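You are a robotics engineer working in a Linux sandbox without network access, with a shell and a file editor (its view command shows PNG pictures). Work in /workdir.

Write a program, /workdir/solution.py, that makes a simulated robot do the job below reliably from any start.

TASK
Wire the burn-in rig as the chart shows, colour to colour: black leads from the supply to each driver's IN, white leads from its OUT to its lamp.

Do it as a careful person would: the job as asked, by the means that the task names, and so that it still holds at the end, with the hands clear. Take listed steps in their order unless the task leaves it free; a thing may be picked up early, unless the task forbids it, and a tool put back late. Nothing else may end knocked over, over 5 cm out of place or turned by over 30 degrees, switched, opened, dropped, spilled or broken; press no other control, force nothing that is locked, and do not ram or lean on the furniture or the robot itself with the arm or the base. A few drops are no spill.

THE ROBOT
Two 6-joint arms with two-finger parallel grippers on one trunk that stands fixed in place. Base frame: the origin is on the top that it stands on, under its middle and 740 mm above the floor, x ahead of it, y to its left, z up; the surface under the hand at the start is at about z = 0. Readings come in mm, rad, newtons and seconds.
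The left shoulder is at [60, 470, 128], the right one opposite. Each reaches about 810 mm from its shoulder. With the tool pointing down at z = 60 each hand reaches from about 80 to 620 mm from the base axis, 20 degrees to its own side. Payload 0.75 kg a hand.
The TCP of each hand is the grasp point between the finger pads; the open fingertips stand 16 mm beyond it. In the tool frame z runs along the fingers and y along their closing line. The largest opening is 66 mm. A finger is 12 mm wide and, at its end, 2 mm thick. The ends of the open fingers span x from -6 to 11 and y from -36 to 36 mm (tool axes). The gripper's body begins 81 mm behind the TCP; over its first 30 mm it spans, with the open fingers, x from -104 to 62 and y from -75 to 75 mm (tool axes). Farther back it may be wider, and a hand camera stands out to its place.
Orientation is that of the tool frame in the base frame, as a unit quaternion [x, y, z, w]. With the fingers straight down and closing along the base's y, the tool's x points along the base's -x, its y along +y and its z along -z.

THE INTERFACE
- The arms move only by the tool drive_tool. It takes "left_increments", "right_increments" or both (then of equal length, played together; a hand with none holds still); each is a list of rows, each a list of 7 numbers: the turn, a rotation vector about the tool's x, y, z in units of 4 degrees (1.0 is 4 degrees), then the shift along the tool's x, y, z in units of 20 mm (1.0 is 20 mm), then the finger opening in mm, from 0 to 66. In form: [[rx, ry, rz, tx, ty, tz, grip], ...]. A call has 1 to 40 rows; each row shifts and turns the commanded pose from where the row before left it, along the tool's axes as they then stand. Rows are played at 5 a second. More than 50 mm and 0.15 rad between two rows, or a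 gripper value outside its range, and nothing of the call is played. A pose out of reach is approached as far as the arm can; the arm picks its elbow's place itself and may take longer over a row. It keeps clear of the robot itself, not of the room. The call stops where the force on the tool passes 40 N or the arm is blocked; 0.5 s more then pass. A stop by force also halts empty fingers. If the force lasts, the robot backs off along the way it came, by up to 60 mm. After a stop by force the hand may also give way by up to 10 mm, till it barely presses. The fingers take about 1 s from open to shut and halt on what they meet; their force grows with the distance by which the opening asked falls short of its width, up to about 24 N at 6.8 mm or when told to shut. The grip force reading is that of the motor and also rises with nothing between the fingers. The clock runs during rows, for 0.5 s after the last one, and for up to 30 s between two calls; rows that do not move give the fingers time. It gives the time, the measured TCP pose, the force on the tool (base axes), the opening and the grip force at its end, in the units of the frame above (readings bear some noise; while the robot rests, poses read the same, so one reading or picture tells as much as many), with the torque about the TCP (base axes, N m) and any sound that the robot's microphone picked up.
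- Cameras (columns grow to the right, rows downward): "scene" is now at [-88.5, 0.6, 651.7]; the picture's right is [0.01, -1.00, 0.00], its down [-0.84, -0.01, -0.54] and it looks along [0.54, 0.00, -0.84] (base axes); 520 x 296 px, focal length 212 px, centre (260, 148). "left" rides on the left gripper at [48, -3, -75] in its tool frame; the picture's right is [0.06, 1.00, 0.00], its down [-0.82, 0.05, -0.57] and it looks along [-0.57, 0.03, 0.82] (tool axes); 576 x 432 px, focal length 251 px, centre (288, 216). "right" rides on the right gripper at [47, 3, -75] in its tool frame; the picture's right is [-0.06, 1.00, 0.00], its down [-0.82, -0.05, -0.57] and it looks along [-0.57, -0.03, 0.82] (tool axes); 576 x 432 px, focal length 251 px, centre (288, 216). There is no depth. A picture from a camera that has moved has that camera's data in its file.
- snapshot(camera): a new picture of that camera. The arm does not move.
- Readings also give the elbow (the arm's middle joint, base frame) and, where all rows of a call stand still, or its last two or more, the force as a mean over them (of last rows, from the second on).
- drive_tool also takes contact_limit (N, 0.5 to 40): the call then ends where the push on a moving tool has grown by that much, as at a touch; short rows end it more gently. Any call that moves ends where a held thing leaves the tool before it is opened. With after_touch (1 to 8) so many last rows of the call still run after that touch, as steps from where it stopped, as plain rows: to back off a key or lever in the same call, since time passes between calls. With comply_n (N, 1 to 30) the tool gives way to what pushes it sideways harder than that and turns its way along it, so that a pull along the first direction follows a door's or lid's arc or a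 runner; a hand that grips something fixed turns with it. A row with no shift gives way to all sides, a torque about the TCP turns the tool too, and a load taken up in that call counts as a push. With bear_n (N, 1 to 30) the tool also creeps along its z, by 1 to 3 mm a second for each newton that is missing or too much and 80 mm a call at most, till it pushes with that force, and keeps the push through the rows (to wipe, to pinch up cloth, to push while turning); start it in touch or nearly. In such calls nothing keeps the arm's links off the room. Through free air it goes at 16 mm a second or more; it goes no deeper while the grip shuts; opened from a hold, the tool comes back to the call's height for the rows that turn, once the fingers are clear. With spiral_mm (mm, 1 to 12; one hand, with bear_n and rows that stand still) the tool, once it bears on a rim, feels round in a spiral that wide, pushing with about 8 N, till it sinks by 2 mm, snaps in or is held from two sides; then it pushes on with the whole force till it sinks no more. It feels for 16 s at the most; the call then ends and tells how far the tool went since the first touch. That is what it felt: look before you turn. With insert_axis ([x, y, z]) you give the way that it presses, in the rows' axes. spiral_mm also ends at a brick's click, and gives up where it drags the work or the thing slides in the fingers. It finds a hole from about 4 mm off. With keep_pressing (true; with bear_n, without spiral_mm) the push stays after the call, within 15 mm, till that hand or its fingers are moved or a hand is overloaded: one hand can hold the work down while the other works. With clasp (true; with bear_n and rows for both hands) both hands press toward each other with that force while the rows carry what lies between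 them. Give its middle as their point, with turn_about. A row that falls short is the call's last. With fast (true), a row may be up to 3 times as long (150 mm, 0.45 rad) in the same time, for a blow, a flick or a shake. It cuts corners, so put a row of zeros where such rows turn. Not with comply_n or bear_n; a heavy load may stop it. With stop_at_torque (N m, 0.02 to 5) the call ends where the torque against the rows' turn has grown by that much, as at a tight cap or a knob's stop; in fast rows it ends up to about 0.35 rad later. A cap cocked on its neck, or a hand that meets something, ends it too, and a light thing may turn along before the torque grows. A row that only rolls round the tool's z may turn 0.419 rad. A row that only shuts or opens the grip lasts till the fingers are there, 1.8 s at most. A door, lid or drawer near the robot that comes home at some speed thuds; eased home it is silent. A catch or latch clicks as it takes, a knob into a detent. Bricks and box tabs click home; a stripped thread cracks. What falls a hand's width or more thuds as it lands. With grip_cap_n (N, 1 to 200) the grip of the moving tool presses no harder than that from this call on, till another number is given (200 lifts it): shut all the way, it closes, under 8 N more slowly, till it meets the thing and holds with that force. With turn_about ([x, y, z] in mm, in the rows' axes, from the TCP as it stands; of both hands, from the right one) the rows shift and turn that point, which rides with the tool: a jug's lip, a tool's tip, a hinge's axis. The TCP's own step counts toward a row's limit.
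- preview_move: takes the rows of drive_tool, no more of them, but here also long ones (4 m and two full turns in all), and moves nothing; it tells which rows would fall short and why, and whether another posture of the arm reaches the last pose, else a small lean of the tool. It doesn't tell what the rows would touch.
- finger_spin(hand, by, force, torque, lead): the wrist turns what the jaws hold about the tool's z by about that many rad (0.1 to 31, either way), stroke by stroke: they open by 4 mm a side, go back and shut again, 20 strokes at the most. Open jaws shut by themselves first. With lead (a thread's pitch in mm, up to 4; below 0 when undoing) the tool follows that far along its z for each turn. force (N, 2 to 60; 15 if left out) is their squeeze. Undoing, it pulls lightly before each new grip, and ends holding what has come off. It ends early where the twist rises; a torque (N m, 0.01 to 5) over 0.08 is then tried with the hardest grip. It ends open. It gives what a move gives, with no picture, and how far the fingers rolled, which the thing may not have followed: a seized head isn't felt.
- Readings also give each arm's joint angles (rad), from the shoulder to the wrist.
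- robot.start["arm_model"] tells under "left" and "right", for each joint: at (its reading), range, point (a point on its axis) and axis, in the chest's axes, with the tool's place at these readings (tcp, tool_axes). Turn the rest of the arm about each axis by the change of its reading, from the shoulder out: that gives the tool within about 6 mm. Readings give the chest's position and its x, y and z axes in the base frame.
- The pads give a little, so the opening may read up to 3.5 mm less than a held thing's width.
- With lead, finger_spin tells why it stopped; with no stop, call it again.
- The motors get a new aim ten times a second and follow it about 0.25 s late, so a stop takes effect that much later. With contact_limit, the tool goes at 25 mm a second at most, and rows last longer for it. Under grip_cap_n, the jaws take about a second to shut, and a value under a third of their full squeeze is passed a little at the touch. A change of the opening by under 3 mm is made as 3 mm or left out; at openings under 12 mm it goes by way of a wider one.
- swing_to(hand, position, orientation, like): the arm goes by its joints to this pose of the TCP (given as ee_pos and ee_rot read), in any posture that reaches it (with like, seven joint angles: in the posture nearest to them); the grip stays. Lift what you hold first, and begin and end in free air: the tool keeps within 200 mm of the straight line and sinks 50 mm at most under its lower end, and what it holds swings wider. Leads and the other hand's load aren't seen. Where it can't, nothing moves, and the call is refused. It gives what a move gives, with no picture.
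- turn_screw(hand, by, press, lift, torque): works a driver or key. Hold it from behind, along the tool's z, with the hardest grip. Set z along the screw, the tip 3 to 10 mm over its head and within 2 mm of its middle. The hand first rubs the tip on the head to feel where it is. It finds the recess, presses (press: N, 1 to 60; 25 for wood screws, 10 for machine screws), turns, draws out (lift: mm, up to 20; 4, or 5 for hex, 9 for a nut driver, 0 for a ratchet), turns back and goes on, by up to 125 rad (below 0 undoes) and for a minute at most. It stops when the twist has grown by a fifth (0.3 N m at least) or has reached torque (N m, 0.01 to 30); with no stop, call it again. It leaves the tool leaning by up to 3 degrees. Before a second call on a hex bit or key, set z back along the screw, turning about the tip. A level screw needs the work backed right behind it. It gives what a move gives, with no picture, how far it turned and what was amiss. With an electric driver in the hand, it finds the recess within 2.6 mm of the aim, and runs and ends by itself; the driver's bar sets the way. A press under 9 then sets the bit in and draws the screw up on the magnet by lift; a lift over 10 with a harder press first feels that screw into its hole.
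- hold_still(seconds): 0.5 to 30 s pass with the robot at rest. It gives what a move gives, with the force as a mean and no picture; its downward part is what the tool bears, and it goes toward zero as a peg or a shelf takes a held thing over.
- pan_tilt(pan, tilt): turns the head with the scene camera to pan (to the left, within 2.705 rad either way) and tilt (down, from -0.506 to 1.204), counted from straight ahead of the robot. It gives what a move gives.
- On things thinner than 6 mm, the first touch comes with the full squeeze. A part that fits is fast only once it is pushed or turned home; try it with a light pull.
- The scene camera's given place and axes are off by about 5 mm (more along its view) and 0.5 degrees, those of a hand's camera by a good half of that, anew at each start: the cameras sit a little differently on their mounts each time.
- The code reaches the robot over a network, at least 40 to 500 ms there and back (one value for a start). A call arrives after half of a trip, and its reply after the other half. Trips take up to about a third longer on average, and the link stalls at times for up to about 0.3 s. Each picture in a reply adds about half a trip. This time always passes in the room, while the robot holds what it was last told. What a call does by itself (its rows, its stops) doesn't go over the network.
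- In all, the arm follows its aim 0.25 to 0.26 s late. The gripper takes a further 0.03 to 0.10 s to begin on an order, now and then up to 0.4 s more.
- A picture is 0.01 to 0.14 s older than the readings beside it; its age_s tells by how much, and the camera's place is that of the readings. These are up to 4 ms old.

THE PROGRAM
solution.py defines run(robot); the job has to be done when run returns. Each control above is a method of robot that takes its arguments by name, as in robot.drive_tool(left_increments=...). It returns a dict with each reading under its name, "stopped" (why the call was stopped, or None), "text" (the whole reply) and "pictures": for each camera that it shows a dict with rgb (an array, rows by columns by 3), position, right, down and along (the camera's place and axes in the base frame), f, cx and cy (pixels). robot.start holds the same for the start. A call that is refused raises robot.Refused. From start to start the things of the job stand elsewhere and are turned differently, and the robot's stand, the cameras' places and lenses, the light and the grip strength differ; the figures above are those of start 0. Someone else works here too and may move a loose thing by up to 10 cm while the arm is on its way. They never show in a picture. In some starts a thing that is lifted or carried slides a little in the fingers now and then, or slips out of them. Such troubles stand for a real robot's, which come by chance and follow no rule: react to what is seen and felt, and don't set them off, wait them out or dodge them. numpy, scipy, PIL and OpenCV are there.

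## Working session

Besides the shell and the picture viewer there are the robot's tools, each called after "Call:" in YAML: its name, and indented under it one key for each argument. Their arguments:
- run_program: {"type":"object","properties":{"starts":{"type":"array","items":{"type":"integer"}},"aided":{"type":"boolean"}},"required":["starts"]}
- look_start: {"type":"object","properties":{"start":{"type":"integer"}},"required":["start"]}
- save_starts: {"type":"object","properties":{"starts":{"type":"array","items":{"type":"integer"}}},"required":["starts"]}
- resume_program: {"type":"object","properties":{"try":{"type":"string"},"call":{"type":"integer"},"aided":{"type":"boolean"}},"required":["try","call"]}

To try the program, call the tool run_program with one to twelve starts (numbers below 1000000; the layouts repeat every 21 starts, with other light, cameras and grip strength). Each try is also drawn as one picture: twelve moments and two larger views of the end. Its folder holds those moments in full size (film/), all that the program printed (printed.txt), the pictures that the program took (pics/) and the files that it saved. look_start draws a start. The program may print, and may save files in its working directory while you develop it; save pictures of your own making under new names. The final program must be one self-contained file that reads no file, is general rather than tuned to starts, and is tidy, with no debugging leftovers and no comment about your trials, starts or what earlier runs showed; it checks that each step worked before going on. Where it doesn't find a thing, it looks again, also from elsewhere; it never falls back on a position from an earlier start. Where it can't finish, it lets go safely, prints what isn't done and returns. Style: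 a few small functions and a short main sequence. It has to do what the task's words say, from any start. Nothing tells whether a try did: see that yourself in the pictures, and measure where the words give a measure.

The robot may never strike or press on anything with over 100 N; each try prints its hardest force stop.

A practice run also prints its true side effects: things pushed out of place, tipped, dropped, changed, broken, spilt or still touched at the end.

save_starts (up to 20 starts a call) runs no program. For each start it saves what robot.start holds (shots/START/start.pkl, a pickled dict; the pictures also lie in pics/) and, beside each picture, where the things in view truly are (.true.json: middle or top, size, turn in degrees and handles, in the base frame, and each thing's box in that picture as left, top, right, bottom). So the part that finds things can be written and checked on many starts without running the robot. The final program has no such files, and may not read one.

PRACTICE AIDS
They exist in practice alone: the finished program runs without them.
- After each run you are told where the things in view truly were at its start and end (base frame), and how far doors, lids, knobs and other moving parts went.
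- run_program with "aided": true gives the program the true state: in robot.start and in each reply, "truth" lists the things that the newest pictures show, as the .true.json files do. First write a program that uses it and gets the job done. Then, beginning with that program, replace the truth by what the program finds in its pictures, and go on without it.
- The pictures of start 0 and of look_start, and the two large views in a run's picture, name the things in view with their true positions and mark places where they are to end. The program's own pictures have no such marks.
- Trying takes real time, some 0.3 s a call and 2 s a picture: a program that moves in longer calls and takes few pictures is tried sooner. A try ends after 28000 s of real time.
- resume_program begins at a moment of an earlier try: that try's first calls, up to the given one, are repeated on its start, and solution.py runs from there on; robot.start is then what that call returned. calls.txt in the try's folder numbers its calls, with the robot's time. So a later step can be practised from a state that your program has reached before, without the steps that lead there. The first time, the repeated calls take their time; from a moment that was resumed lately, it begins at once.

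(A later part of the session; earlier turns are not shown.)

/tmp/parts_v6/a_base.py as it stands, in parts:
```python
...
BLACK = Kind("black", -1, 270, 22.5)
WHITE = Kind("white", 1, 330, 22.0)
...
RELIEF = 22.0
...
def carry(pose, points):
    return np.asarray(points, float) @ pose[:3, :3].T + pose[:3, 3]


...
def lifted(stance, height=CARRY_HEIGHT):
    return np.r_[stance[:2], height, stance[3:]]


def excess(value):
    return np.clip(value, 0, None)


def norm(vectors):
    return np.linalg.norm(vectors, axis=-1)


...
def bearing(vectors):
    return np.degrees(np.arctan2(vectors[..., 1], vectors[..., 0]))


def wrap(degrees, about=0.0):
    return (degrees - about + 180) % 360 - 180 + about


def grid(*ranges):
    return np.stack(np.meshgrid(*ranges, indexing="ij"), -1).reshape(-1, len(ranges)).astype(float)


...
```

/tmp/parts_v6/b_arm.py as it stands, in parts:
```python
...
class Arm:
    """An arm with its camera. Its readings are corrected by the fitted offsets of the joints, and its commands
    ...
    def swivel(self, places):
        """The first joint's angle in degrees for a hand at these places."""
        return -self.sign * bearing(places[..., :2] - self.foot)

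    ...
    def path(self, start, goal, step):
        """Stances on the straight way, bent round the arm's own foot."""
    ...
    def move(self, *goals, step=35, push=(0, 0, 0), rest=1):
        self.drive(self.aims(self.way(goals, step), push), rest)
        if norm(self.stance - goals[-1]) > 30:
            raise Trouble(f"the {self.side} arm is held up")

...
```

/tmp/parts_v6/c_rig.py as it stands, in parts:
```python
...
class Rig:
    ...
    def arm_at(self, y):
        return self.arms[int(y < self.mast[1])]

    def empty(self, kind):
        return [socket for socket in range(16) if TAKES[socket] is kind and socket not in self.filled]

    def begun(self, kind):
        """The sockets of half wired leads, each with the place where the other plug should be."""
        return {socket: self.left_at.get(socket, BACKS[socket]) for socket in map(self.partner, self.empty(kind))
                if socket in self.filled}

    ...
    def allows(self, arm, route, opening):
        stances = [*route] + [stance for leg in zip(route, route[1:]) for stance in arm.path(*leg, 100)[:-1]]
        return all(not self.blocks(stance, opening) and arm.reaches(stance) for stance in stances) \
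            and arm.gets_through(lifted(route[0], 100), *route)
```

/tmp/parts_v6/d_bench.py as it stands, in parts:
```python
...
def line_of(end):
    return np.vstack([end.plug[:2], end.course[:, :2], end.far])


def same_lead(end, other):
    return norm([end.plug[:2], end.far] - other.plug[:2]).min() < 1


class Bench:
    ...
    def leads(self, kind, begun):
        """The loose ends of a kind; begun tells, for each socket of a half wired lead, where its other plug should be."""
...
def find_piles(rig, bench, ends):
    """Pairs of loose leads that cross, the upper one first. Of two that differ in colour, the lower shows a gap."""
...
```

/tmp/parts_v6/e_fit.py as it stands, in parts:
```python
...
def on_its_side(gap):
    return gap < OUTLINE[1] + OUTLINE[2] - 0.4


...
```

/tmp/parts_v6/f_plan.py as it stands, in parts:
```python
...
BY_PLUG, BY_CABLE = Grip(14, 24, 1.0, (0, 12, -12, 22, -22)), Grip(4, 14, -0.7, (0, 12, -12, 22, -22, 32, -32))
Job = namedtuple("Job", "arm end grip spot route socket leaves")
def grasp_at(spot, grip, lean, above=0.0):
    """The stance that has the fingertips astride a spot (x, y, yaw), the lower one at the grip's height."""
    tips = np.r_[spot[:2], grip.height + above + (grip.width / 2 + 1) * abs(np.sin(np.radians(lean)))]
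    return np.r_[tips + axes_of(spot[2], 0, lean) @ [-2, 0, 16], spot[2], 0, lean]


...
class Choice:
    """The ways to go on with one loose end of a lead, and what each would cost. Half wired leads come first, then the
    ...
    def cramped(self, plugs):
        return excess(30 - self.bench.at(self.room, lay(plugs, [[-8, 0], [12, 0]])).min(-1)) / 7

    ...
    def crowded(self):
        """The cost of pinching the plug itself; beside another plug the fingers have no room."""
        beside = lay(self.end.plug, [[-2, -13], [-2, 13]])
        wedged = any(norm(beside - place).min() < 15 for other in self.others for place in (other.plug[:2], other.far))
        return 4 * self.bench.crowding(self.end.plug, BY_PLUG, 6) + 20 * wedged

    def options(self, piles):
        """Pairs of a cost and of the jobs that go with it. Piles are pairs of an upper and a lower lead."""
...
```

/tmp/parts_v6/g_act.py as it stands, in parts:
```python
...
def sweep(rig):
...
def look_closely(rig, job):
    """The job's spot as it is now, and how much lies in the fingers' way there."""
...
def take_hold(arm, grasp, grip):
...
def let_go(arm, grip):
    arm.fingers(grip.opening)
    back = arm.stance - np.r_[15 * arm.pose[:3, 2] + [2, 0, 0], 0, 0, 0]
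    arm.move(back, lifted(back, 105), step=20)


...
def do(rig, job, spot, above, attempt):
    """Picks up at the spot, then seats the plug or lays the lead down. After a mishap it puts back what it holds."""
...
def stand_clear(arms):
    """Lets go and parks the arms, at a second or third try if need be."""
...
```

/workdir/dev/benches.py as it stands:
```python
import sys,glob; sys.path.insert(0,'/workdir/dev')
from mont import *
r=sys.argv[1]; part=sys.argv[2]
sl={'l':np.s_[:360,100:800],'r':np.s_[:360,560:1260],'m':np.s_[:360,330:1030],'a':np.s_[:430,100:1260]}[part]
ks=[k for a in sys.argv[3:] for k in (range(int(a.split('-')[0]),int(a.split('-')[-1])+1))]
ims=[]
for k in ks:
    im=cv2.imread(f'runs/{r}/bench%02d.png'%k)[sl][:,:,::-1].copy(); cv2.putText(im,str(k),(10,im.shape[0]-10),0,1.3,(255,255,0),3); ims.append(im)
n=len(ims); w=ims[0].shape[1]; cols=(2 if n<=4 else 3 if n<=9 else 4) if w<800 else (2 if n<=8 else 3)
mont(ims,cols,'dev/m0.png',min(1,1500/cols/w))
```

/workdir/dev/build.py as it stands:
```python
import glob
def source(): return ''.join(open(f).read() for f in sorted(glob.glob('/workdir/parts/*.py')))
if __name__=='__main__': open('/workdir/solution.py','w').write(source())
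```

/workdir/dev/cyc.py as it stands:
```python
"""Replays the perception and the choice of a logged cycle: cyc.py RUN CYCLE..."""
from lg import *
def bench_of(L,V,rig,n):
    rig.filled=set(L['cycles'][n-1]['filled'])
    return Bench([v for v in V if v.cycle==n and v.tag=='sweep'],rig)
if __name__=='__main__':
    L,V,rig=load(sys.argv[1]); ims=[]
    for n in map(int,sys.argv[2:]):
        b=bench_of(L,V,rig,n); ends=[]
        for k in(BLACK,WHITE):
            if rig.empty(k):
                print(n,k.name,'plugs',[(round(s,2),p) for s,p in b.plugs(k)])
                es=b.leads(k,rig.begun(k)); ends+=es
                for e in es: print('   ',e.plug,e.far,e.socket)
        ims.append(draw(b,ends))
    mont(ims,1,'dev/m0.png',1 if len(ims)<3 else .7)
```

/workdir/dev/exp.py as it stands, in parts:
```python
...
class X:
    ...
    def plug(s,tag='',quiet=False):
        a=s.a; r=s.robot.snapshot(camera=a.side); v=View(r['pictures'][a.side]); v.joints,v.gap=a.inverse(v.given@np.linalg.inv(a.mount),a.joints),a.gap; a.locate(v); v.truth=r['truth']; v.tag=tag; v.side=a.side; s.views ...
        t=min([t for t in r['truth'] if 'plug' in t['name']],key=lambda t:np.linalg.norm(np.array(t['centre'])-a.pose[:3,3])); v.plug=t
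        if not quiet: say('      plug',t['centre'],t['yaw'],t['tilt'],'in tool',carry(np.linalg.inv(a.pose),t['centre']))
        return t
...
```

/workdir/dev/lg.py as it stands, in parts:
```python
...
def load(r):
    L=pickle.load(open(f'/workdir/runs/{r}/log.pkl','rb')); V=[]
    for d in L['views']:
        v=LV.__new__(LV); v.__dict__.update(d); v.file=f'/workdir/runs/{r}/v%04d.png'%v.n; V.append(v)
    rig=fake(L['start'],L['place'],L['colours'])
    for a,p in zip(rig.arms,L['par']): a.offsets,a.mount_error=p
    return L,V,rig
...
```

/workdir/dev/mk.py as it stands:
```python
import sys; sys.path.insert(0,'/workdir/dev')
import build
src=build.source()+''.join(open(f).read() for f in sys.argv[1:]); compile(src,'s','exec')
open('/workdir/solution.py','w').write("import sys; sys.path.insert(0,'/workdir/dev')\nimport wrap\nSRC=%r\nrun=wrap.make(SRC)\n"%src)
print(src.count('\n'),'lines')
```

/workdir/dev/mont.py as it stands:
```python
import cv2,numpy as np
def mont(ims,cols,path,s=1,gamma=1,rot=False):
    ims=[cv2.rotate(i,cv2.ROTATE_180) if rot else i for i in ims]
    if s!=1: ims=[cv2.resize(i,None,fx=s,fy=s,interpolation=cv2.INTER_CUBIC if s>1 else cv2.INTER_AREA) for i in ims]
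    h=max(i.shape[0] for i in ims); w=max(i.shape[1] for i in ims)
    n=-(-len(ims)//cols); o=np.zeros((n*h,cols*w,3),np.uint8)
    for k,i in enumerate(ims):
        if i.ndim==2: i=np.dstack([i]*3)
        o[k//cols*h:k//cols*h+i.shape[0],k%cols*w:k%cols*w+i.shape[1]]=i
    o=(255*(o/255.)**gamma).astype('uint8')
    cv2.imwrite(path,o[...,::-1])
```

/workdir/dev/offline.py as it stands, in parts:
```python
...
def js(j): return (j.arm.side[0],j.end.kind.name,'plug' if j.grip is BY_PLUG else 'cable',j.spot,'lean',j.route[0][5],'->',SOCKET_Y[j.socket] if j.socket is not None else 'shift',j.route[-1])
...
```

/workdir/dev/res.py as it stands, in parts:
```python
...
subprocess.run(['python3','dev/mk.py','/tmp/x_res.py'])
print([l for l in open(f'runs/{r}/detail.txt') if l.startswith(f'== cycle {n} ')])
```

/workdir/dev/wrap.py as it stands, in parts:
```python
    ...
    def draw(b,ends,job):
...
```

View /workdir/dev/m0.png

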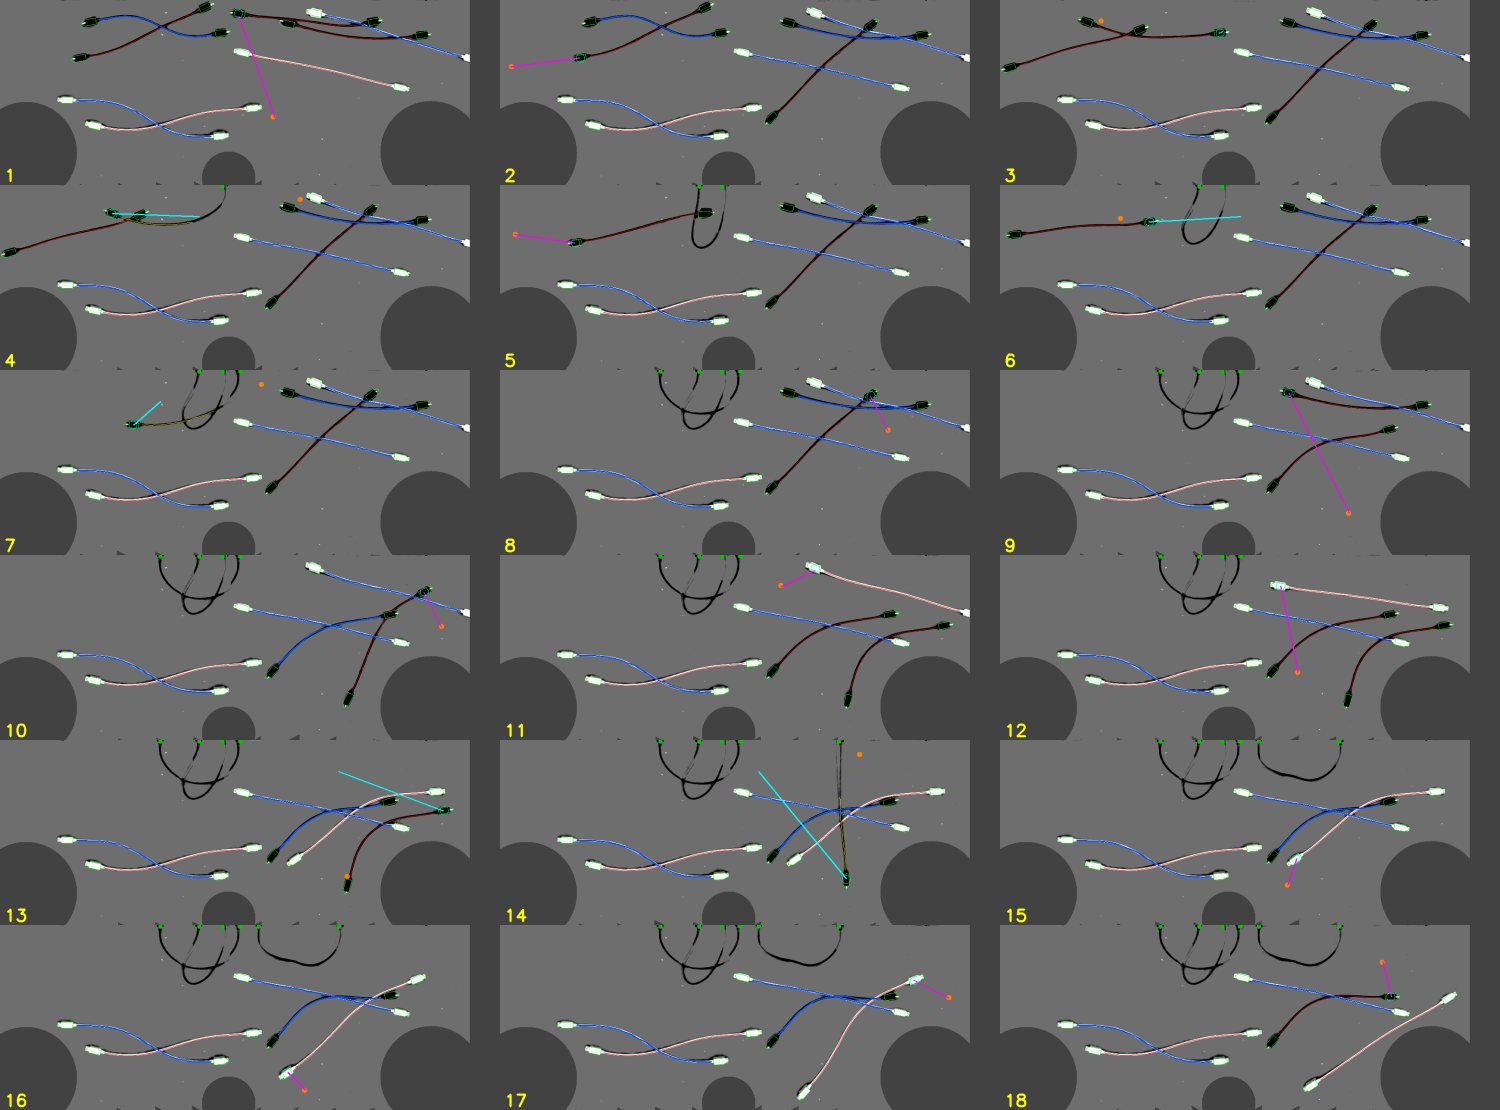

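```bash
cd /workdir && python3 - <<'E'
import sys; sys.path.insert(0,'dev')
from lg import *
L,V,rig=load('033_start40')
W=rig.arms[0].base
for n in range(1,46):
    out={}
    for v in V:
        if v.cycle==n:
            for t in v.truth or []:
                c=carry(W,t['centre'])
                if t['name']=='flat plug' and c[1]>50: out[(int(c[0]/20),int(c[1]/20))]=(c.round().astype(int).tolist(),t['yaw'],t['tilt'],t['foot_top_z'])
    s=str([out[k] for k in sorted(out)])
    if n==1 or s!=last: print(n,s)
    last=s
E
grep -v "leads\|height\|pile" runs/033_start40/detail.txt | grep -B1 -A2 "job l white" | head -40 | cut -c1-140; python3 dev/benches.py 033_start40 l 1-6 33-38; cp dev/m0.png dev/m1.png
```

```text
1 [([-284, 74, 6], 170.0, 90, [0.0, 12.0]), ([-218, 441, 6], -10.0, 90, [0.0, 12.0])]
19 [([-283, 74, 6], 171.0, 90, [0.0, 12.0]), ([-279, 74, 6], 171.0, 90, [0.0, 12.0]), ([-218, 441, 6], -10.0, 90, [0.0, 12.0])]
20 [([-279, 74, 6], 171.0, 90, [0.0, 12.0]), ([-218, 441, 6], -10.0, 90, [0.0, 12.0])]
21 [([-275, 73, 6], 178.0, 90, [0.0, 12.0]), ([-218, 441, 6], -10.0, 90, [0.0, 12.0])]
25 [([-276, 74, 6], -176.0, 90, [0.0, 12.0]), ([-218, 440, 6], -11.0, 90, [0.0, 12.0])]
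35 [([-277, 74, 6], -178.0, 90, [0.0, 12.0]), ([-218, 440, 6], -11.0, 90, [0.0, 12.0])]
43 [([-217, 284, 6], 2.0, 90, [0.0, 12.0])]
44 [([-217, 284, 6], -1.0, 90, [0.0, 12.0])]
== cycle 24 filled 4 t 2760.2 call 1449 real 1430
  job l white cable [-49.1 184.6 -47.9] lean 0.0 -> shift [-307.3  223.4 -115.3    0. ]
   close [ 0.8  0.7 -0. ] crowding 0.00
   held 2.0 off [ 0.7  0.5  3.  -0.   0.3 -0.2]
--
== cycle 33 filled 12 t 3999.5 call 2143 real 2162
  job l white plug [-299.  153.  -78.] lean 0.0 -> 159 [-75 159   0   0]
   close [ 3.3 -0.2  3.8] crowding 0.00
   held 10.9 off [-1.2  0.8  0.7 -0.1  0.1 -0.5]
--
== cycle 34 filled 12 t 4176.3 call 2199 real 2198
  job l white plug [-298.5  148.8  -80. ] lean 0.0 -> 159 [-75 159   0   0]
   close [2.3 1.9 2.2] crowding 0.00
   held 10.9 off [ 1.  -0.8 -0.3  0.3  0.5 -0.1]
--
== cycle 35 filled 12 t 4279.6 call 2254 real 2235
  job l white plug [-118.4  449.1   37. ] lean 0.0 -> 319 [-75 319   0   0]
   close [0.4 1.8 0. ] crowding 0.00
   held 10.9 off [ 1.3 -0.4  1.  -0.   0.5 -0.1]
--
== cycle 36 filled 12 t 4379.9 call 2309 real 2271
  job l white plug [-115.8  450.    38. ] lean 0.0 -> 319 [-75 319   0   0]
   close [-1.   0.8 -1.5] crowding 0.00
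   held 10.9 off [ 0.6 -1.   0.9  0.1  0.3 -0.1]
--
== cycle 37 filled 12 t 4483.7 call 2366 real 2308
  job l white plug [-301.5  148.2  -88. ] lean 0.0 -> shift [-400.9  190.2 -107.3    0. ]
   close [2.7 0.8 3.8] crowding 0.00
   held 10.9 off [ 0.4 -1.5  0.  -0.1  0.2  0.1]
== cycle 38 filled 12 t 4590.2 call 2423 real 2353
  job l white plug [-134.6  434.2   37.2] lean 0.0 -> 319 [-75 319   0   0]
   close [-1.1  0.5  0.8] crowding 0.00
   held 10.9 off [ 0.4  0.8  0.9 -0.   0.2 -0.2]
--
== cycle 39 filled 12 t 4691.1 call 2479 real 2398
  job l white plug [-410.2  185.  -116. ] lean 0.0 -> 159 [-75 159   0   0]
   close [6.1 2.2 9.8] crowding 0.00
   held 10.9 off [ 0.5 -0.7  0.9  0.3  0.1  0.2]
--
== cycle 40 filled 12 t 4797.2 call 2535 real 2446
```

```bash
cd /workdir && python3 dev/benches.py 033_start40 a 1 5 7 9 11 18-25 33-36 42
```

```text
(no output)
```

View /workdir/dev/m0.png

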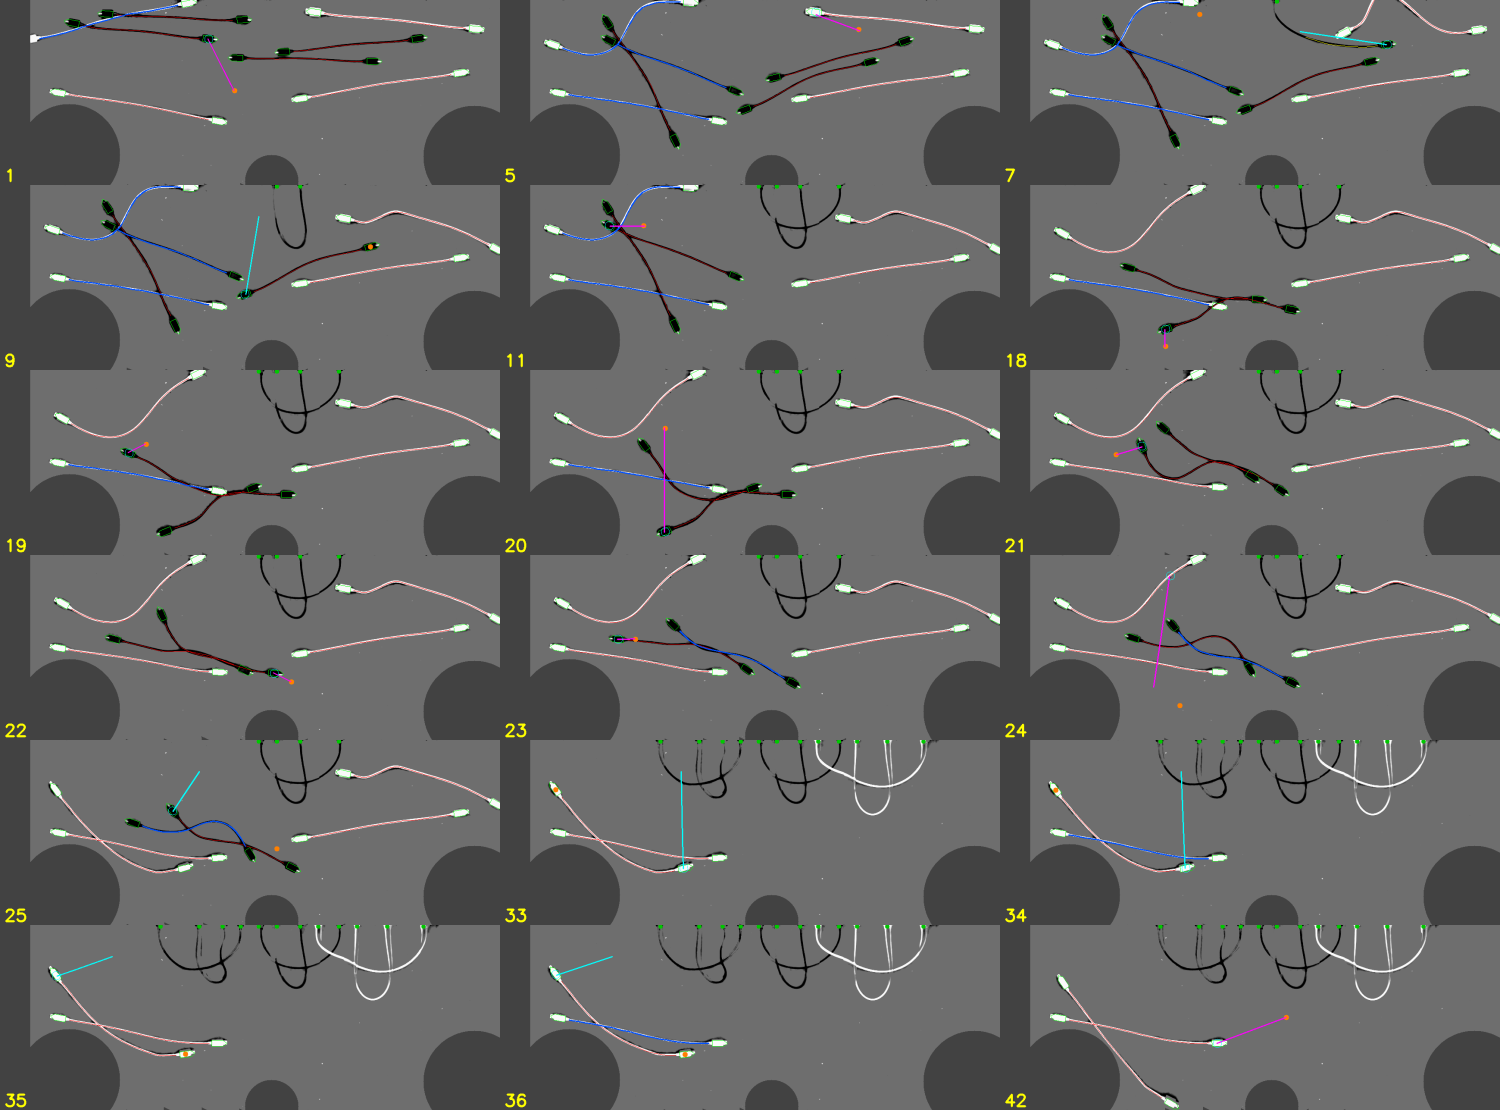

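```bash
cd /workdir && cat > dev/opt.py <<'E'
"""Lists the planner's options in a logged cycle: opt.py RUN CYCLE... [-n N]"""
from lg import *
from cyc import bench_of
import re
Arm.gets_through=lambda *a:True
def logged(r,n):
    t=open(f'runs/{r}/detail.txt').read().split('== cycle ')[n]
    return [np.array(re.findall(r'-?[\d.]+',l),float).reshape(2,2) for l in t.split('\n') if l.startswith('  pile')]
def state(r,n,LVR):
    L,V,rig=LVR; b=bench_of(L,V,rig,n)
    ends=[e for k in(BLACK,WHITE) if rig.empty(k) for e in b.leads(k,rig.begun(k))[:len(rig.empty(k))]]
    near=lambda p:min(ends,key=lambda e:norm(e.plug[:2]-p))
    return rig,b,ends,[(near(u),near(l)) for u,l in logged(r,n)]
if __name__=='__main__':
    r=sys.argv[1]; LVR=load(r); ims=[]; N=int(sys.argv[sys.argv.index('-n')+1]) if '-n' in sys.argv else 5
    for n in map(int,sys.argv[2:sys.argv.index('-n')] if '-n' in sys.argv else sys.argv[2:]):
        rig,b,ends,piles=state(r,n,LVR); print('cycle',n)
        opts=[(c,e,o) for e in ends for c,o in Choice(rig,b,e,ends,[]).options(piles)]; k=0
        for c,e,o in sorted(opts,key=lambda o:o[0]):
            j=next(iter(o),None)
            if j is None: continue
            print('  %5.1f'%c,e.plug.round(),*js(j)[:3],js(j)[7],j.leaves.round())
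            if k==0: ims.append(draw(b,ends,j)[:440,100:-100])
            k+=1
            if k>=N: break
    mont(ims,2 if len(ims)<9 else 3,'dev/m0.png',0.62 if len(ims)<9 else .43)
E
python3 dev/opt.py 033_start23 2 3 5 6 -n 6; python3 dev/opt.py 033_start40 1 2 11 18 -n 6;  python3 dev/opt.py 033_start37 2 3
```

```text
cycle 2
    4.7 [ -85. -100.  103.] r black plug shift [-385. -200.]
    6.1 [ -16. -405.  275.] r black cable shift [-156. -465.]
    6.2 [ -85. -100.  103.] r black cable shift [-385. -200.]
    6.3 [-41. 248. 276.] l black plug shift [-81. 248.]
    7.6 [-169.  123.  282.] l white plug shift [-389.  283.]
    7.8 [-41. 248. 276.] l black cable shift [-81. 248.]
cycle 3
    2.9 [-37. -33.  81.] r black plug -63 [-118. -334.]
    4.6 [-37. -33.  81.] r black plug shift [-217.  -53.]
    5.7 [-118. -336.  268.] r black plug shift [-178. -396.]
    5.9 [-118. -336.  268.] r black plug -207 [-38.  27.]
    6.1 [-37. -33.  81.] r black cable shift [-217.  -53.]
    6.6 [-42. 248. 277.] l black plug shift [-82. 248.]
cycle 5
  -40.0 [ -75. -268.  283.] r black plug -117 [-35. 117.]
  -32.4 [ -75. -268.  283.] r black plug shift [ -75. -328.]
  -30.9 [ -75. -268.  283.] r black cable shift [ -75. -328.]
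    0.3 [ -46. -243.   -5.] r black plug -207 [-318. -203.]
    3.8 [-362. -202.  170.] r black plug -21 [ -47. -254.]
    5.3 [ -46. -243.   -5.] r black plug -21 [-283. -159.]
cycle 6
    4.6 [ -70. -126.  343.] r black plug -207 [-318. -201.]
    6.6 [-355. -201.  211.] r black cable shift [-155. -461.]
    6.6 [-42. 248. 277.] l black plug shift [-82. 248.]
    6.9 [-355. -201.  211.] r black plug -21 [-109. -243.]
    7.6 [-169.  124.  282.] l white plug shift [-409.  264.]
    7.7 [-84. 478.  77.] l white plug shift [-144.  538.]
cycle 1
    3.7 [-91.  96. 267.] l black plug shift [-211.   36.]
    4.0 [-47.  17. 273.] l black plug shift [-307.  -43.]
    4.0 [-136.   30.   89.] l black plug shift [-236.   10.]
    4.0 [-136.   30.   89.] r black plug shift [-236.   10.]
    4.1 [-144. -284.  271.] r black plug shift [-404. -244.]
    4.7 [ -91. -390.  280.] r black plug shift [-111. -550.]
cycle 2
    4.1 [-136.   30.   88.] l black plug shift [-256.   10.]
    4.1 [-136.   30.   88.] r black plug shift [-256.   10.]
    4.1 [-143. -284.  271.] r black plug shift [-403. -244.]
    4.2 [-48.  16. 271.] l black plug shift [-328.  156.]
    4.8 [ -90. -390.  279.] r black plug shift [-110. -530.]
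    5.6 [-136.   30.   88.] l black cable shift [-256.   10.]
cycle 11
    7.6 [-95. 327.  62.] l black plug shift [-95. 247.]
    8.0 [-213.   34.  248.] l black plug shift [-293.  -66.]
    8.9 [-95. 327.  62.] l black cable shift [-95. 247.]
    9.2 [-53. 331.  31.] l black plug shift [-73. 371.]
    9.5 [-213.   34.  248.] l black cable shift [-293.  -66.]
   10.7 [-53. 331.  31.] l black cable shift [-73. 371.]
cycle 18
    5.0 [-336.  195.  111.] l black plug shift [-376.  195.]
    5.3 [-290.  -97.  259.] r black plug shift [-290. -137.]
    5.6 [-290.  -97.  259.] l black plug shift [-290.  -57.]
    6.5 [-336.  195.  111.] l black cable shift [-376.  195.]
    6.7 [-266.  -18.  269.] l black plug shift [-226.  -18.]
    6.7 [-266.  -18.  269.] r black plug shift [-226.  -18.]
cycle 2
    5.1 [-135.  393.  101.] l black plug shift [-155.  553.]
    5.5 [-18. 104. 298.] l black cable shift [-198.   64.]
    6.6 [-135.  393.  101.] l black cable shift [-155.  553.]
    8.6 [ -60. -281.  310.] r black plug shift [-140. -321.]
    9.2 [-293.  359.   78.] l white plug shift [-193.  359.]
cycle 3
    2.1 [-78.  70. 278.] l black plug 63 [-50. 346.]
    2.1 [-78.  70. 278.] l black plug 21 [-48. 304.]
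    4.5 [-78.  70. 278.] l black plug shift [-198.   90.]
    5.1 [-51. 379.  68.] l black plug shift [-171.  439.]
    6.0 [-78.  70. 278.] l black cable shift [-198.   90.]
```

```bash
cd /workdir && cat dev/ed.py; cat > dev/x_hop.py <<'E'

def arch(start, goal, fars, length, least):
    span = np.sqrt(excess(length ** 2 - least ** 2))
    first, last = (np.r_[far + (stance[:2] - far) * min(1, span / norm(stance[:2] - far)), least, stance[3:]]
                   for stance, far in zip((start, goal), fars))
    slack = length ** 2 - norm((first + last)[:2] - np.sum(fars, 0)) ** 2 / 4
    return [first, lifted((first + last) / 2, max(least, min(0.85 * np.sqrt(excess(slack)), 180))), last]

def shot(arm, name):
    cv2.imwrite(name, arm.robot.snapshot(camera="scene")["pictures"]["scene"]["rgb"][:, :, ::-1])

def tops(rig, bench, kind):
    ends = [e for k in (BLACK, WHITE) for e in bench.leads(k, {})[:8]]
    piles = list(find_piles(rig, bench, ends))
    return [e for e in ends if e.kind is kind and not any(same_lead(e, l) for _, l in piles)], ends

def hop(rig, height):
    bench = sweep(rig); mine, ends = tops(rig, bench, BLACK); opts = []
    for e in mine:
        c = Choice(rig, bench, e, ends, []); arm = rig.arm_at(e.plug[1]); L = c.length + RELIEF
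        if c.crowded() > 0.3: continue
        for place in e.plug[:2] + grid(range(-240, 241, 40), range(-240, 241, 40)):
            chord = place - e.far
            after = e.far + chord * excess(1 - .98 * L / norm(chord))
            p = np.r_[place, wrap(bearing(chord), e.plug[2])]
            if not 100 < norm(after - e.far) < 170 or abs(p[2] - e.plug[2]) > 50 or place[0] > -60 or place[0] < -380 or abs(place[1]) > 500 or not 200 < norm(place - arm.foot) < 530: continue
            room = bench.at(c.room, np.linspace(e.far, after, 30))
            if room[6:18].min() < 3 and room[-1] > 25 and c.cramped(p) < 1: opts.append((-room[-1], len(opts), e, arm, p, after, L))
    for _, _, e, arm, p, after, L in sorted(opts):
        for turn in (0, -360, 180, -180):
            spot = np.r_[e.plug[:2], e.plug[2] + turn]; grasp = grasp_at(spot, BY_PLUG, 0); goal = grasp_at(p + [0, 0, turn], BY_PLUG, 0, 2.5)
            route = [grasp, lifted(grasp, 40), *arch(grasp, goal, [e.far, after], L, height), lifted(goal, 40), goal]
            if rig.allows(arm, route, 24):
                job = Job(arm, e, BY_PLUG, spot, route, None, after)
                spot, _ = look_closely(rig, job)
                return do(rig, job, spot, 0, 0)

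def flip(rig, avoid, height):
    bench = sweep(rig); mine, ends = tops(rig, bench, WHITE)
    for e in sorted(mine, key=lambda e: (norm(e.plug[:2] - avoid) > 60, -bench.at(bench.room(e), line_of(e)).min())):
        arm = rig.arm_at(e.plug[1]); L = norm(e.plug[:2] - e.far)
        for turn, lean in product((0, -360, 180, -180), (50, -50)):
            spot = np.r_[e.plug[:2], e.plug[2] + turn]; grasp = grasp_at(spot, BY_PLUG, 0)
            if abs(arm.swivel(spot) + arm.sign * spot[2]) > 160: continue
            def route(spot, gap):
                grasp = grasp_at(spot, BY_PLUG, 0); goal = grasp_at(spot, BY_PLUG, lean * (1 if on_its_side(gap) else 1.25), 5 if on_its_side(gap) else 22)
                return [grasp, lifted(grasp, 40), *arch(grasp, goal, [e.far] * 2, L, height), lifted(goal, 50), goal]
            if rig.allows(arm, route(spot, 13), 24):
                spot, _ = look_closely(rig, Job(arm, e, BY_PLUG, spot, route(spot, 13), None, e.far))
                take_hold(arm, grasp_at(spot, BY_PLUG, 0), BY_PLUG); r = route(spot, arm.gap); print("gap", arm.gap, end="; ")
                arm.move(*r[1:5], step=20); shot(arm, "top%d.png" % arm.reply["time"]); arm.move(*r[5:], step=20); let_go(arm, BY_PLUG)
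                return e.plug[:2]
    return avoid

def wire(rig):
    at = np.zeros(2)
    for n in range(4):
        with suppress(Trouble):
            at = flip(rig, at, 280)
        stand_clear(rig.arms)
    for n in range(4):
        with suppress(Trouble):
            hop(rig, 170)
        stand_clear(rig.arms)
    sweep(rig)
    rig.filled = set(range(16))
E
python3 dev/mk.py dev/x_hop.py; grep -l "holds 0.0 mm and not 14" runs/0[23]*/detail.txt | while read f; do echo $f; grep -B1 "holds 0.0 mm and not 14" $f | grep -v "TROUBLE\|--" | cut -c1-60 | head -3; done
```

```text
def sub(f,a,b):
    s=open('/workdir/parts/'+f).read(); assert s.count(a)==1,(f,a,s.count(a)); open('/workdir/parts/'+f,'w').write(s.replace(a,b))
def between(f,a,b,new):
    s=open('/workdir/parts/'+f).read(); i=s.index(a); j=s.index(b,i) if b else len(s); open('/workdir/parts/'+f,'w').write(s[:i]+new+s[j:])
1237 lines
runs/023_start1/detail.txt
   held 0.0 off [ 0.1 -3.1  9.4 -0.3  1.   0.5]
   held 0.0 off [ 0.8 -4.   8.5 -0.3  0.   1.1]
runs/023_start3/detail.txt
   held 0.0 off [-1.4 -1.5  8.2 -0.1  0.6 -0. ]
runs/023_start5/detail.txt
   held 0.0 off [ 0.9  1.7  6.1 -0.6  0.4 -1. ]
   held 0.0 off [-1.   3.   6.5  0.3  0.2 -1.2]
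   held 0.0 off [-0.6  1.1  4.7  0.1 -0.1  0.8]
runs/025_start16/detail.txt
   held 0.0 off [-1.1  2.6  9.2 -0.2 -0.  -1.2]
   held 0.0 off [ 0.3  0.6  9.6 -0.3  0.4 -0.4]
   held 0.0 off [-0.8  3.6  9.5  0.1  0.7 -1.3]
runs/025_start8/detail.txt
   held 0.0 off [-0.4 -1.3  9.3  0.1 -0.3 -0.9]
   held 0.0 off [ 0.6 -8.1 14.7  0.2  0.1 -3.5]
   held 0.0 off [ 0.8 -0.3  9.6 -0.7 -0.  -1. ]
```

Call:
run_program:
  starts: [23,37,14,8]
  aided: true

```text
start 23: the program ran to its end; ended at 709 s after 453 calls; force stops 0; side effects: none; picture: runs/035_start23/film.png
truly, at the start (base frame, mm): black lead middle [292.0, 149.0, 3.0]; round plug middle [279.0, 303.0, 6.0], turned -4.0 degrees; round plug middle [292.0, -6.0, 6.0], turned 175.0 degrees; black lead middle [377.0, -303.0, 4.0]; round plug middle [335.0, -152.0, 6.0], turned 15.0 degrees; round plug middle [408.0, -456.0, 6.0], turned -174.0 degrees; black lead middle [393.0, 133.0, 3.0]; round plug middle [388.0, 290.0, 6.0], turned 1.0 degrees; round plug middle [395.0, -23.0, 6.0], turned -179.0 degrees; black lead middle [364.0, -239.0, 3.0]; round plug middle [382.0, -84.0, 6.0], turned -4.0 degrees; round plug middle [353.0, -395.0, 6.0], turned 179.0 degrees; white lead middle [282.0, 251.0, 4.0]; flat plug middle [333.0, 428.0, 6.0], turned -11.0 degrees; flat plug middle [250.0, 74.0, 6.0], turned -168.0 degrees; white lead middle [215.0, -359.0, 3.0]
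truly, at the end (base frame, mm): black lead middle [292.0, 149.0, 3.0]; round plug middle [279.0, 303.0, 6.0], turned -4.0 degrees; round plug middle [292.0, -6.0, 6.0], turned 175.0 degrees; black lead middle [207.0, -219.0, 6.0]; round plug middle [94.0, -111.0, 6.0], turned 42.0 degrees; round plug middle [326.0, -321.0, 6.0], turned -128.0 degrees; black lead middle [393.0, 133.0, 3.0]; round plug middle [388.0, 290.0, 6.0], turned 1.0 degrees; round plug middle [395.0, -23.0, 6.0], turned -179.0 degrees; black lead middle [363.0, -239.0, 3.0]; round plug middle [382.0, -84.0, 6.0], turned -5.0 degrees; round plug middle [352.0, -394.0, 6.0], turned -174.0 degrees; white lead middle [282.0, 251.0, 4.0]; flat plug middle [333.0, 428.0, 6.0], turned -11.0 degrees; flat plug middle [250.0, 74.0, 6.0], turned -168.0 degrees; white lead middle [236.0, -352.0, 3.0]
gap 12.8; gap 10.9; gap 10.9; gap 10.8; All eight leads are plugged in.

start 37: the program ran to its end; ended at 814 s after 557 calls; force stops 0; side effects: none; picture: runs/035_start37/film.png
truly, at the start (base frame, mm): black lead middle [336.0, 196.0, 4.0]; round plug middle [285.0, 343.0, 6.0], turned 11.0 degrees; round plug middle [400.0, 54.0, 6.0], turned -157.0 degrees; black lead middle [371.0, -181.0, 3.0]; round plug middle [386.0, -25.0, 6.0], turned -5.0 degrees; round plug middle [366.0, -336.0, 8.0], turned -172.0 degrees; black lead middle [360.0, 169.0, 3.0]; round plug middle [367.0, 319.0, 6.0], turned 15.0 degrees; round plug middle [341.0, 18.0, 6.0], turned -172.0 degrees; black lead middle [338.0, -294.0, 3.0]; round plug middle [365.0, -141.0, 6.0], turned -13.0 degrees; round plug middle [336.0, -450.0, 7.0], turned -174.0 degrees; white lead middle [146.0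, 198.0, 3.0]; flat plug middle [188.0, 375.0, 6.0], turned -2.0 degrees; flat plug middle [106.0, 21.0, 6.0], turned -175.0 degrees; white lead middle [258.0, -217.0, 3.0]
truly, at the end (base frame, mm): black lead middle [336.0, 196.0, 4.0]; round plug middle [285.0, 343.0, 6.0], turned 11.0 degrees; round plug middle [400.0, 54.0, 6.0], turned -157.0 degrees; black lead middle [370.0, -181.0, 3.0]; round plug middle [386.0, -25.0, 6.0], turned -5.0 degrees; round plug middle [366.0, -336.0, 8.0], turned -172.0 degrees; black lead middle [360.0, 169.0, 3.0]; round plug middle [367.0, 319.0, 6.0], turned 15.0 degrees; round plug middle [341.0, 18.0, 6.0], turned -172.0 degrees; black lead middle [338.0, -294.0, 3.0]; round plug middle [365.0, -141.0, 6.0], turned -13.0 degrees; round plug middle [336.0, -450.0, 7.0], turned -174.0 degrees; white lead middle [146.0, 198.0, 3.0]; flat plug middle [188.0, 375.0, 6.0], turned -2.0 degrees; flat plug middle [106.0, 21.0, 6.0], turned -175.0 degrees; white lead middle [222.0, -188.0, 5.0]
gap 12.8; gap 11.0; gap 12.8; gap 13.0; All eight leads are plugged in.

start 14: the program ran to its end; ended at 978 s after 631 calls; force stops 0; side effects: none; picture: runs/035_start14/film.png
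truly, at the start (base frame, mm): black lead middle [386.0, 151.0, 3.0]; round plug middle [383.0, 307.0, 6.0], turned 1.0 degrees; round plug middle [387.0, -5.0, 6.0], turned -179.0 degrees; black lead middle [361.0, -237.0, 3.0]; round plug middle [359.0, -81.0, 6.0], turned 0.0 degrees; round plug middle [361.0, -394.0, 7.0], turned -178.0 degrees; black lead middle [329.0, 210.0, 3.0]; round plug middle [283.0, 359.0, 6.0], turned 16.0 degrees; round plug middle [372.0, 59.0, 6.0], turned -164.0 degrees; black lead middle [368.0, -304.0, 3.0]; round plug middle [409.0, -153.0, 6.0], turned -15.0 degrees; round plug middle [325.0, -454.0, 6.0], turned 165.0 degrees; white lead middle [149.0, 69.0, 3.0]; flat plug middle [192.0, 249.0, 6.0], turned -12.0 degrees; flat plug middle [104.0, -111.0, 6.0], turned 172.0 degrees; white lead middle [237.0, -162.0, 3.0]
truly, at the end (base frame, mm): black lead middle [386.0, 151.0, 3.0]; round plug middle [383.0, 307.0, 6.0], turned 1.0 degrees; round plug middle [387.0, -5.0, 6.0], turned -179.0 degrees; black lead middle [263.0, -139.0, 4.0]; round plug middle [199.0, 3.0, 6.0], turned 23.0 degrees; round plug middle [328.0, -281.0, 6.0], turned -154.0 degrees; black lead middle [329.0, 210.0, 3.0]; round plug middle [283.0, 359.0, 6.0], turned 16.0 degrees; round plug middle [372.0, 59.0, 6.0], turned -164.0 degrees; black lead middle [368.0, -304.0, 3.0]; round plug middle [409.0, -153.0, 6.0], turned -15.0 degrees; round plug middle [325.0, -454.0, 6.0], turned 165.0 degrees; white lead middle [149.0, 69.0, 3.0]; flat plug middle [192.0, 249.0, 6.0], turned -11.0 degrees; flat plug middle [104.0, -111.0, 6.0], turned 172.0 degrees; white lead middle [237.0, -162.0, 3.0]
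gap 12.9; gap 12.9; gap 10.9; gap 12.9; All eight leads are plugged in.

start 8: the program ran to its end; ended at 653 s after 421 calls; force stops 0; side effects: none; picture: runs/035_start8/film.png
truly, at the start (base frame, mm): black lead middle [385.0, 254.0, 3.0]; round plug middle [387.0, 410.0, 6.0], turned -1.0 degrees; round plug middle [381.0, 98.0, 6.0], turned 179.0 degrees; black lead middle [185.0, -62.0, 3.0]; round plug middle [151.0, 91.0, 6.0], turned 12.0 degrees; round plug middle [216.0, -215.0, 6.0], turned -168.0 degrees; black lead middle [342.0, 321.0, 3.0]; round plug middle [357.0, 477.0, 6.0], turned -6.0 degrees; round plug middle [325.0, 166.0, 6.0], turned 174.0 degrees; black lead middle [326.0, -76.0, 3.0]; round plug middle [343.0, 80.0, 6.0], turned -6.0 degrees; round plug middle [305.0, -231.0, 6.0], turned 173.0 degrees; white lead middle [302.0, 270.0, 3.0]; flat plug middle [314.0, 455.0, 6.0], turned -4.0 degrees; flat plug middle [287.0, 84.0, 6.0], turned 176.0 degrees; white lead middle [248.0, -251.0, 3.0]
truly, at the end (base frame, mm): black lead middle [385.0, 254.0, 3.0]; round plug middle [387.0, 410.0, 6.0], turned -1.0 degrees; round plug middle [381.0, 98.0, 6.0], turned 179.0 degrees; black lead middle [296.0, 63.0, 8.0]; round plug middle [347.0, 211.0, 6.0], turned -18.0 degrees; round plug middle [239.0, -82.0, 7.0], turned 159.0 degrees; black lead middle [179.0, 210.0, 4.0]; round plug middle [278.0, 331.0, 6.0], turned -41.0 degrees; round plug middle [84.0, 86.0, 6.0], turned 145.0 degrees; black lead middle [326.0, -76.0, 3.0]; round plug middle [343.0, 80.0, 6.0], turned -6.0 degrees; round plug middle [305.0, -231.0, 6.0], turned 173.0 degrees; white lead middle [300.0, 270.0, 3.0]; flat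 plug middle [313.0, 455.0, 6.0], turned -8.0 degrees; flat plug middle [287.0, 84.0, 6.0], turned 176.0 degrees; white lead middle [249.0, -251.0, 3.0]
gap 12.9; gap 10.9; gap 12.9; gap 10.9; All eight leads are plugged in.
```

```bash
cd /workdir && python3 - <<'E'
import sys,glob; sys.path.insert(0,'dev')
from mont import *
ims=[]
for r,ks,sl in(('23',(2,3,4,5,6,9),np.s_[:430,560:1260]),('14',(5,6,9),np.s_[:430,500:1200]),('8',(5,6,7,8,9),np.s_[:430,150:850])):
    for k in ks:
        im=cv2.imread(f'runs/035_start{r}/bench%02d.png'%k)[sl][:,:,::-1].copy(); cv2.putText(im,f'{r}:{k}',(10,420),0,1.3,(255,255,0),3); ims.append(im)
ims+=[cv2.resize(cv2.imread(f)[:,:,::-1],(700,398)) for f in sorted(glob.glob('runs/035_start23/top*.png'))[:2]]
mont(ims,4,'dev/m0.png',0.53)
E
grep "job" runs/035_start23/detail.txt runs/035_start8/detail.txt | cut -c1-140
```

```text
runs/035_start23/detail.txt:  job r white plug [-163.8 -128.2   75.3] lean 0.0 -> shift [-178.  -126.5   75.3  -62.5]
runs/035_start23/detail.txt:  job r white plug [-162.9 -125.6   72. ] lean 0.0 -> shift [-177.1 -123.1   72.   -62.5]
runs/035_start23/detail.txt:  job r white plug [-161.2 -120.1   71.5] lean 0.0 -> shift [-175.3 -117.5   71.5  -62.5]
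runs/035_start23/detail.txt:  job r white plug [-158.  -118.3   79.3] lean 0.0 -> shift [-172.3 -117.6   79.3  -62.5]
runs/035_start23/detail.txt:  job r black plug [ -85.4 -100.1  103.6] lean 0.0 -> shift [-324.   -61.6  131.9    0. ]
runs/035_start8/detail.txt:  job l white plug [-210.8   30.   -92.9] lean 0.0 -> shift [-224.8   32.8  -92.9   62.5]
runs/035_start8/detail.txt:  job l white plug [-199.8   29.   -78. ] lean 0.0 -> shift [-214.1   28.   -78.    62.5]
runs/035_start8/detail.txt:  job l white plug [-214.    25.8  -77. ] lean 0.0 -> shift [-228.3   24.6  -77.    62.5]
runs/035_start8/detail.txt:  job l white plug [-219.4   20.8  -79. ] lean 0.0 -> shift [-233.8   20.1  -79.    62.5]
runs/035_start8/detail.txt:  job l black plug [-92.9 114.7  89. ] lean 0.0 -> shift [-334.    33.    55.4    0. ]
runs/035_start8/detail.txt:  job l black plug [-271.5   39.1  -75.5] lean 0.0 -> shift [ -70.9  161.1 -107.3    0. ]
```

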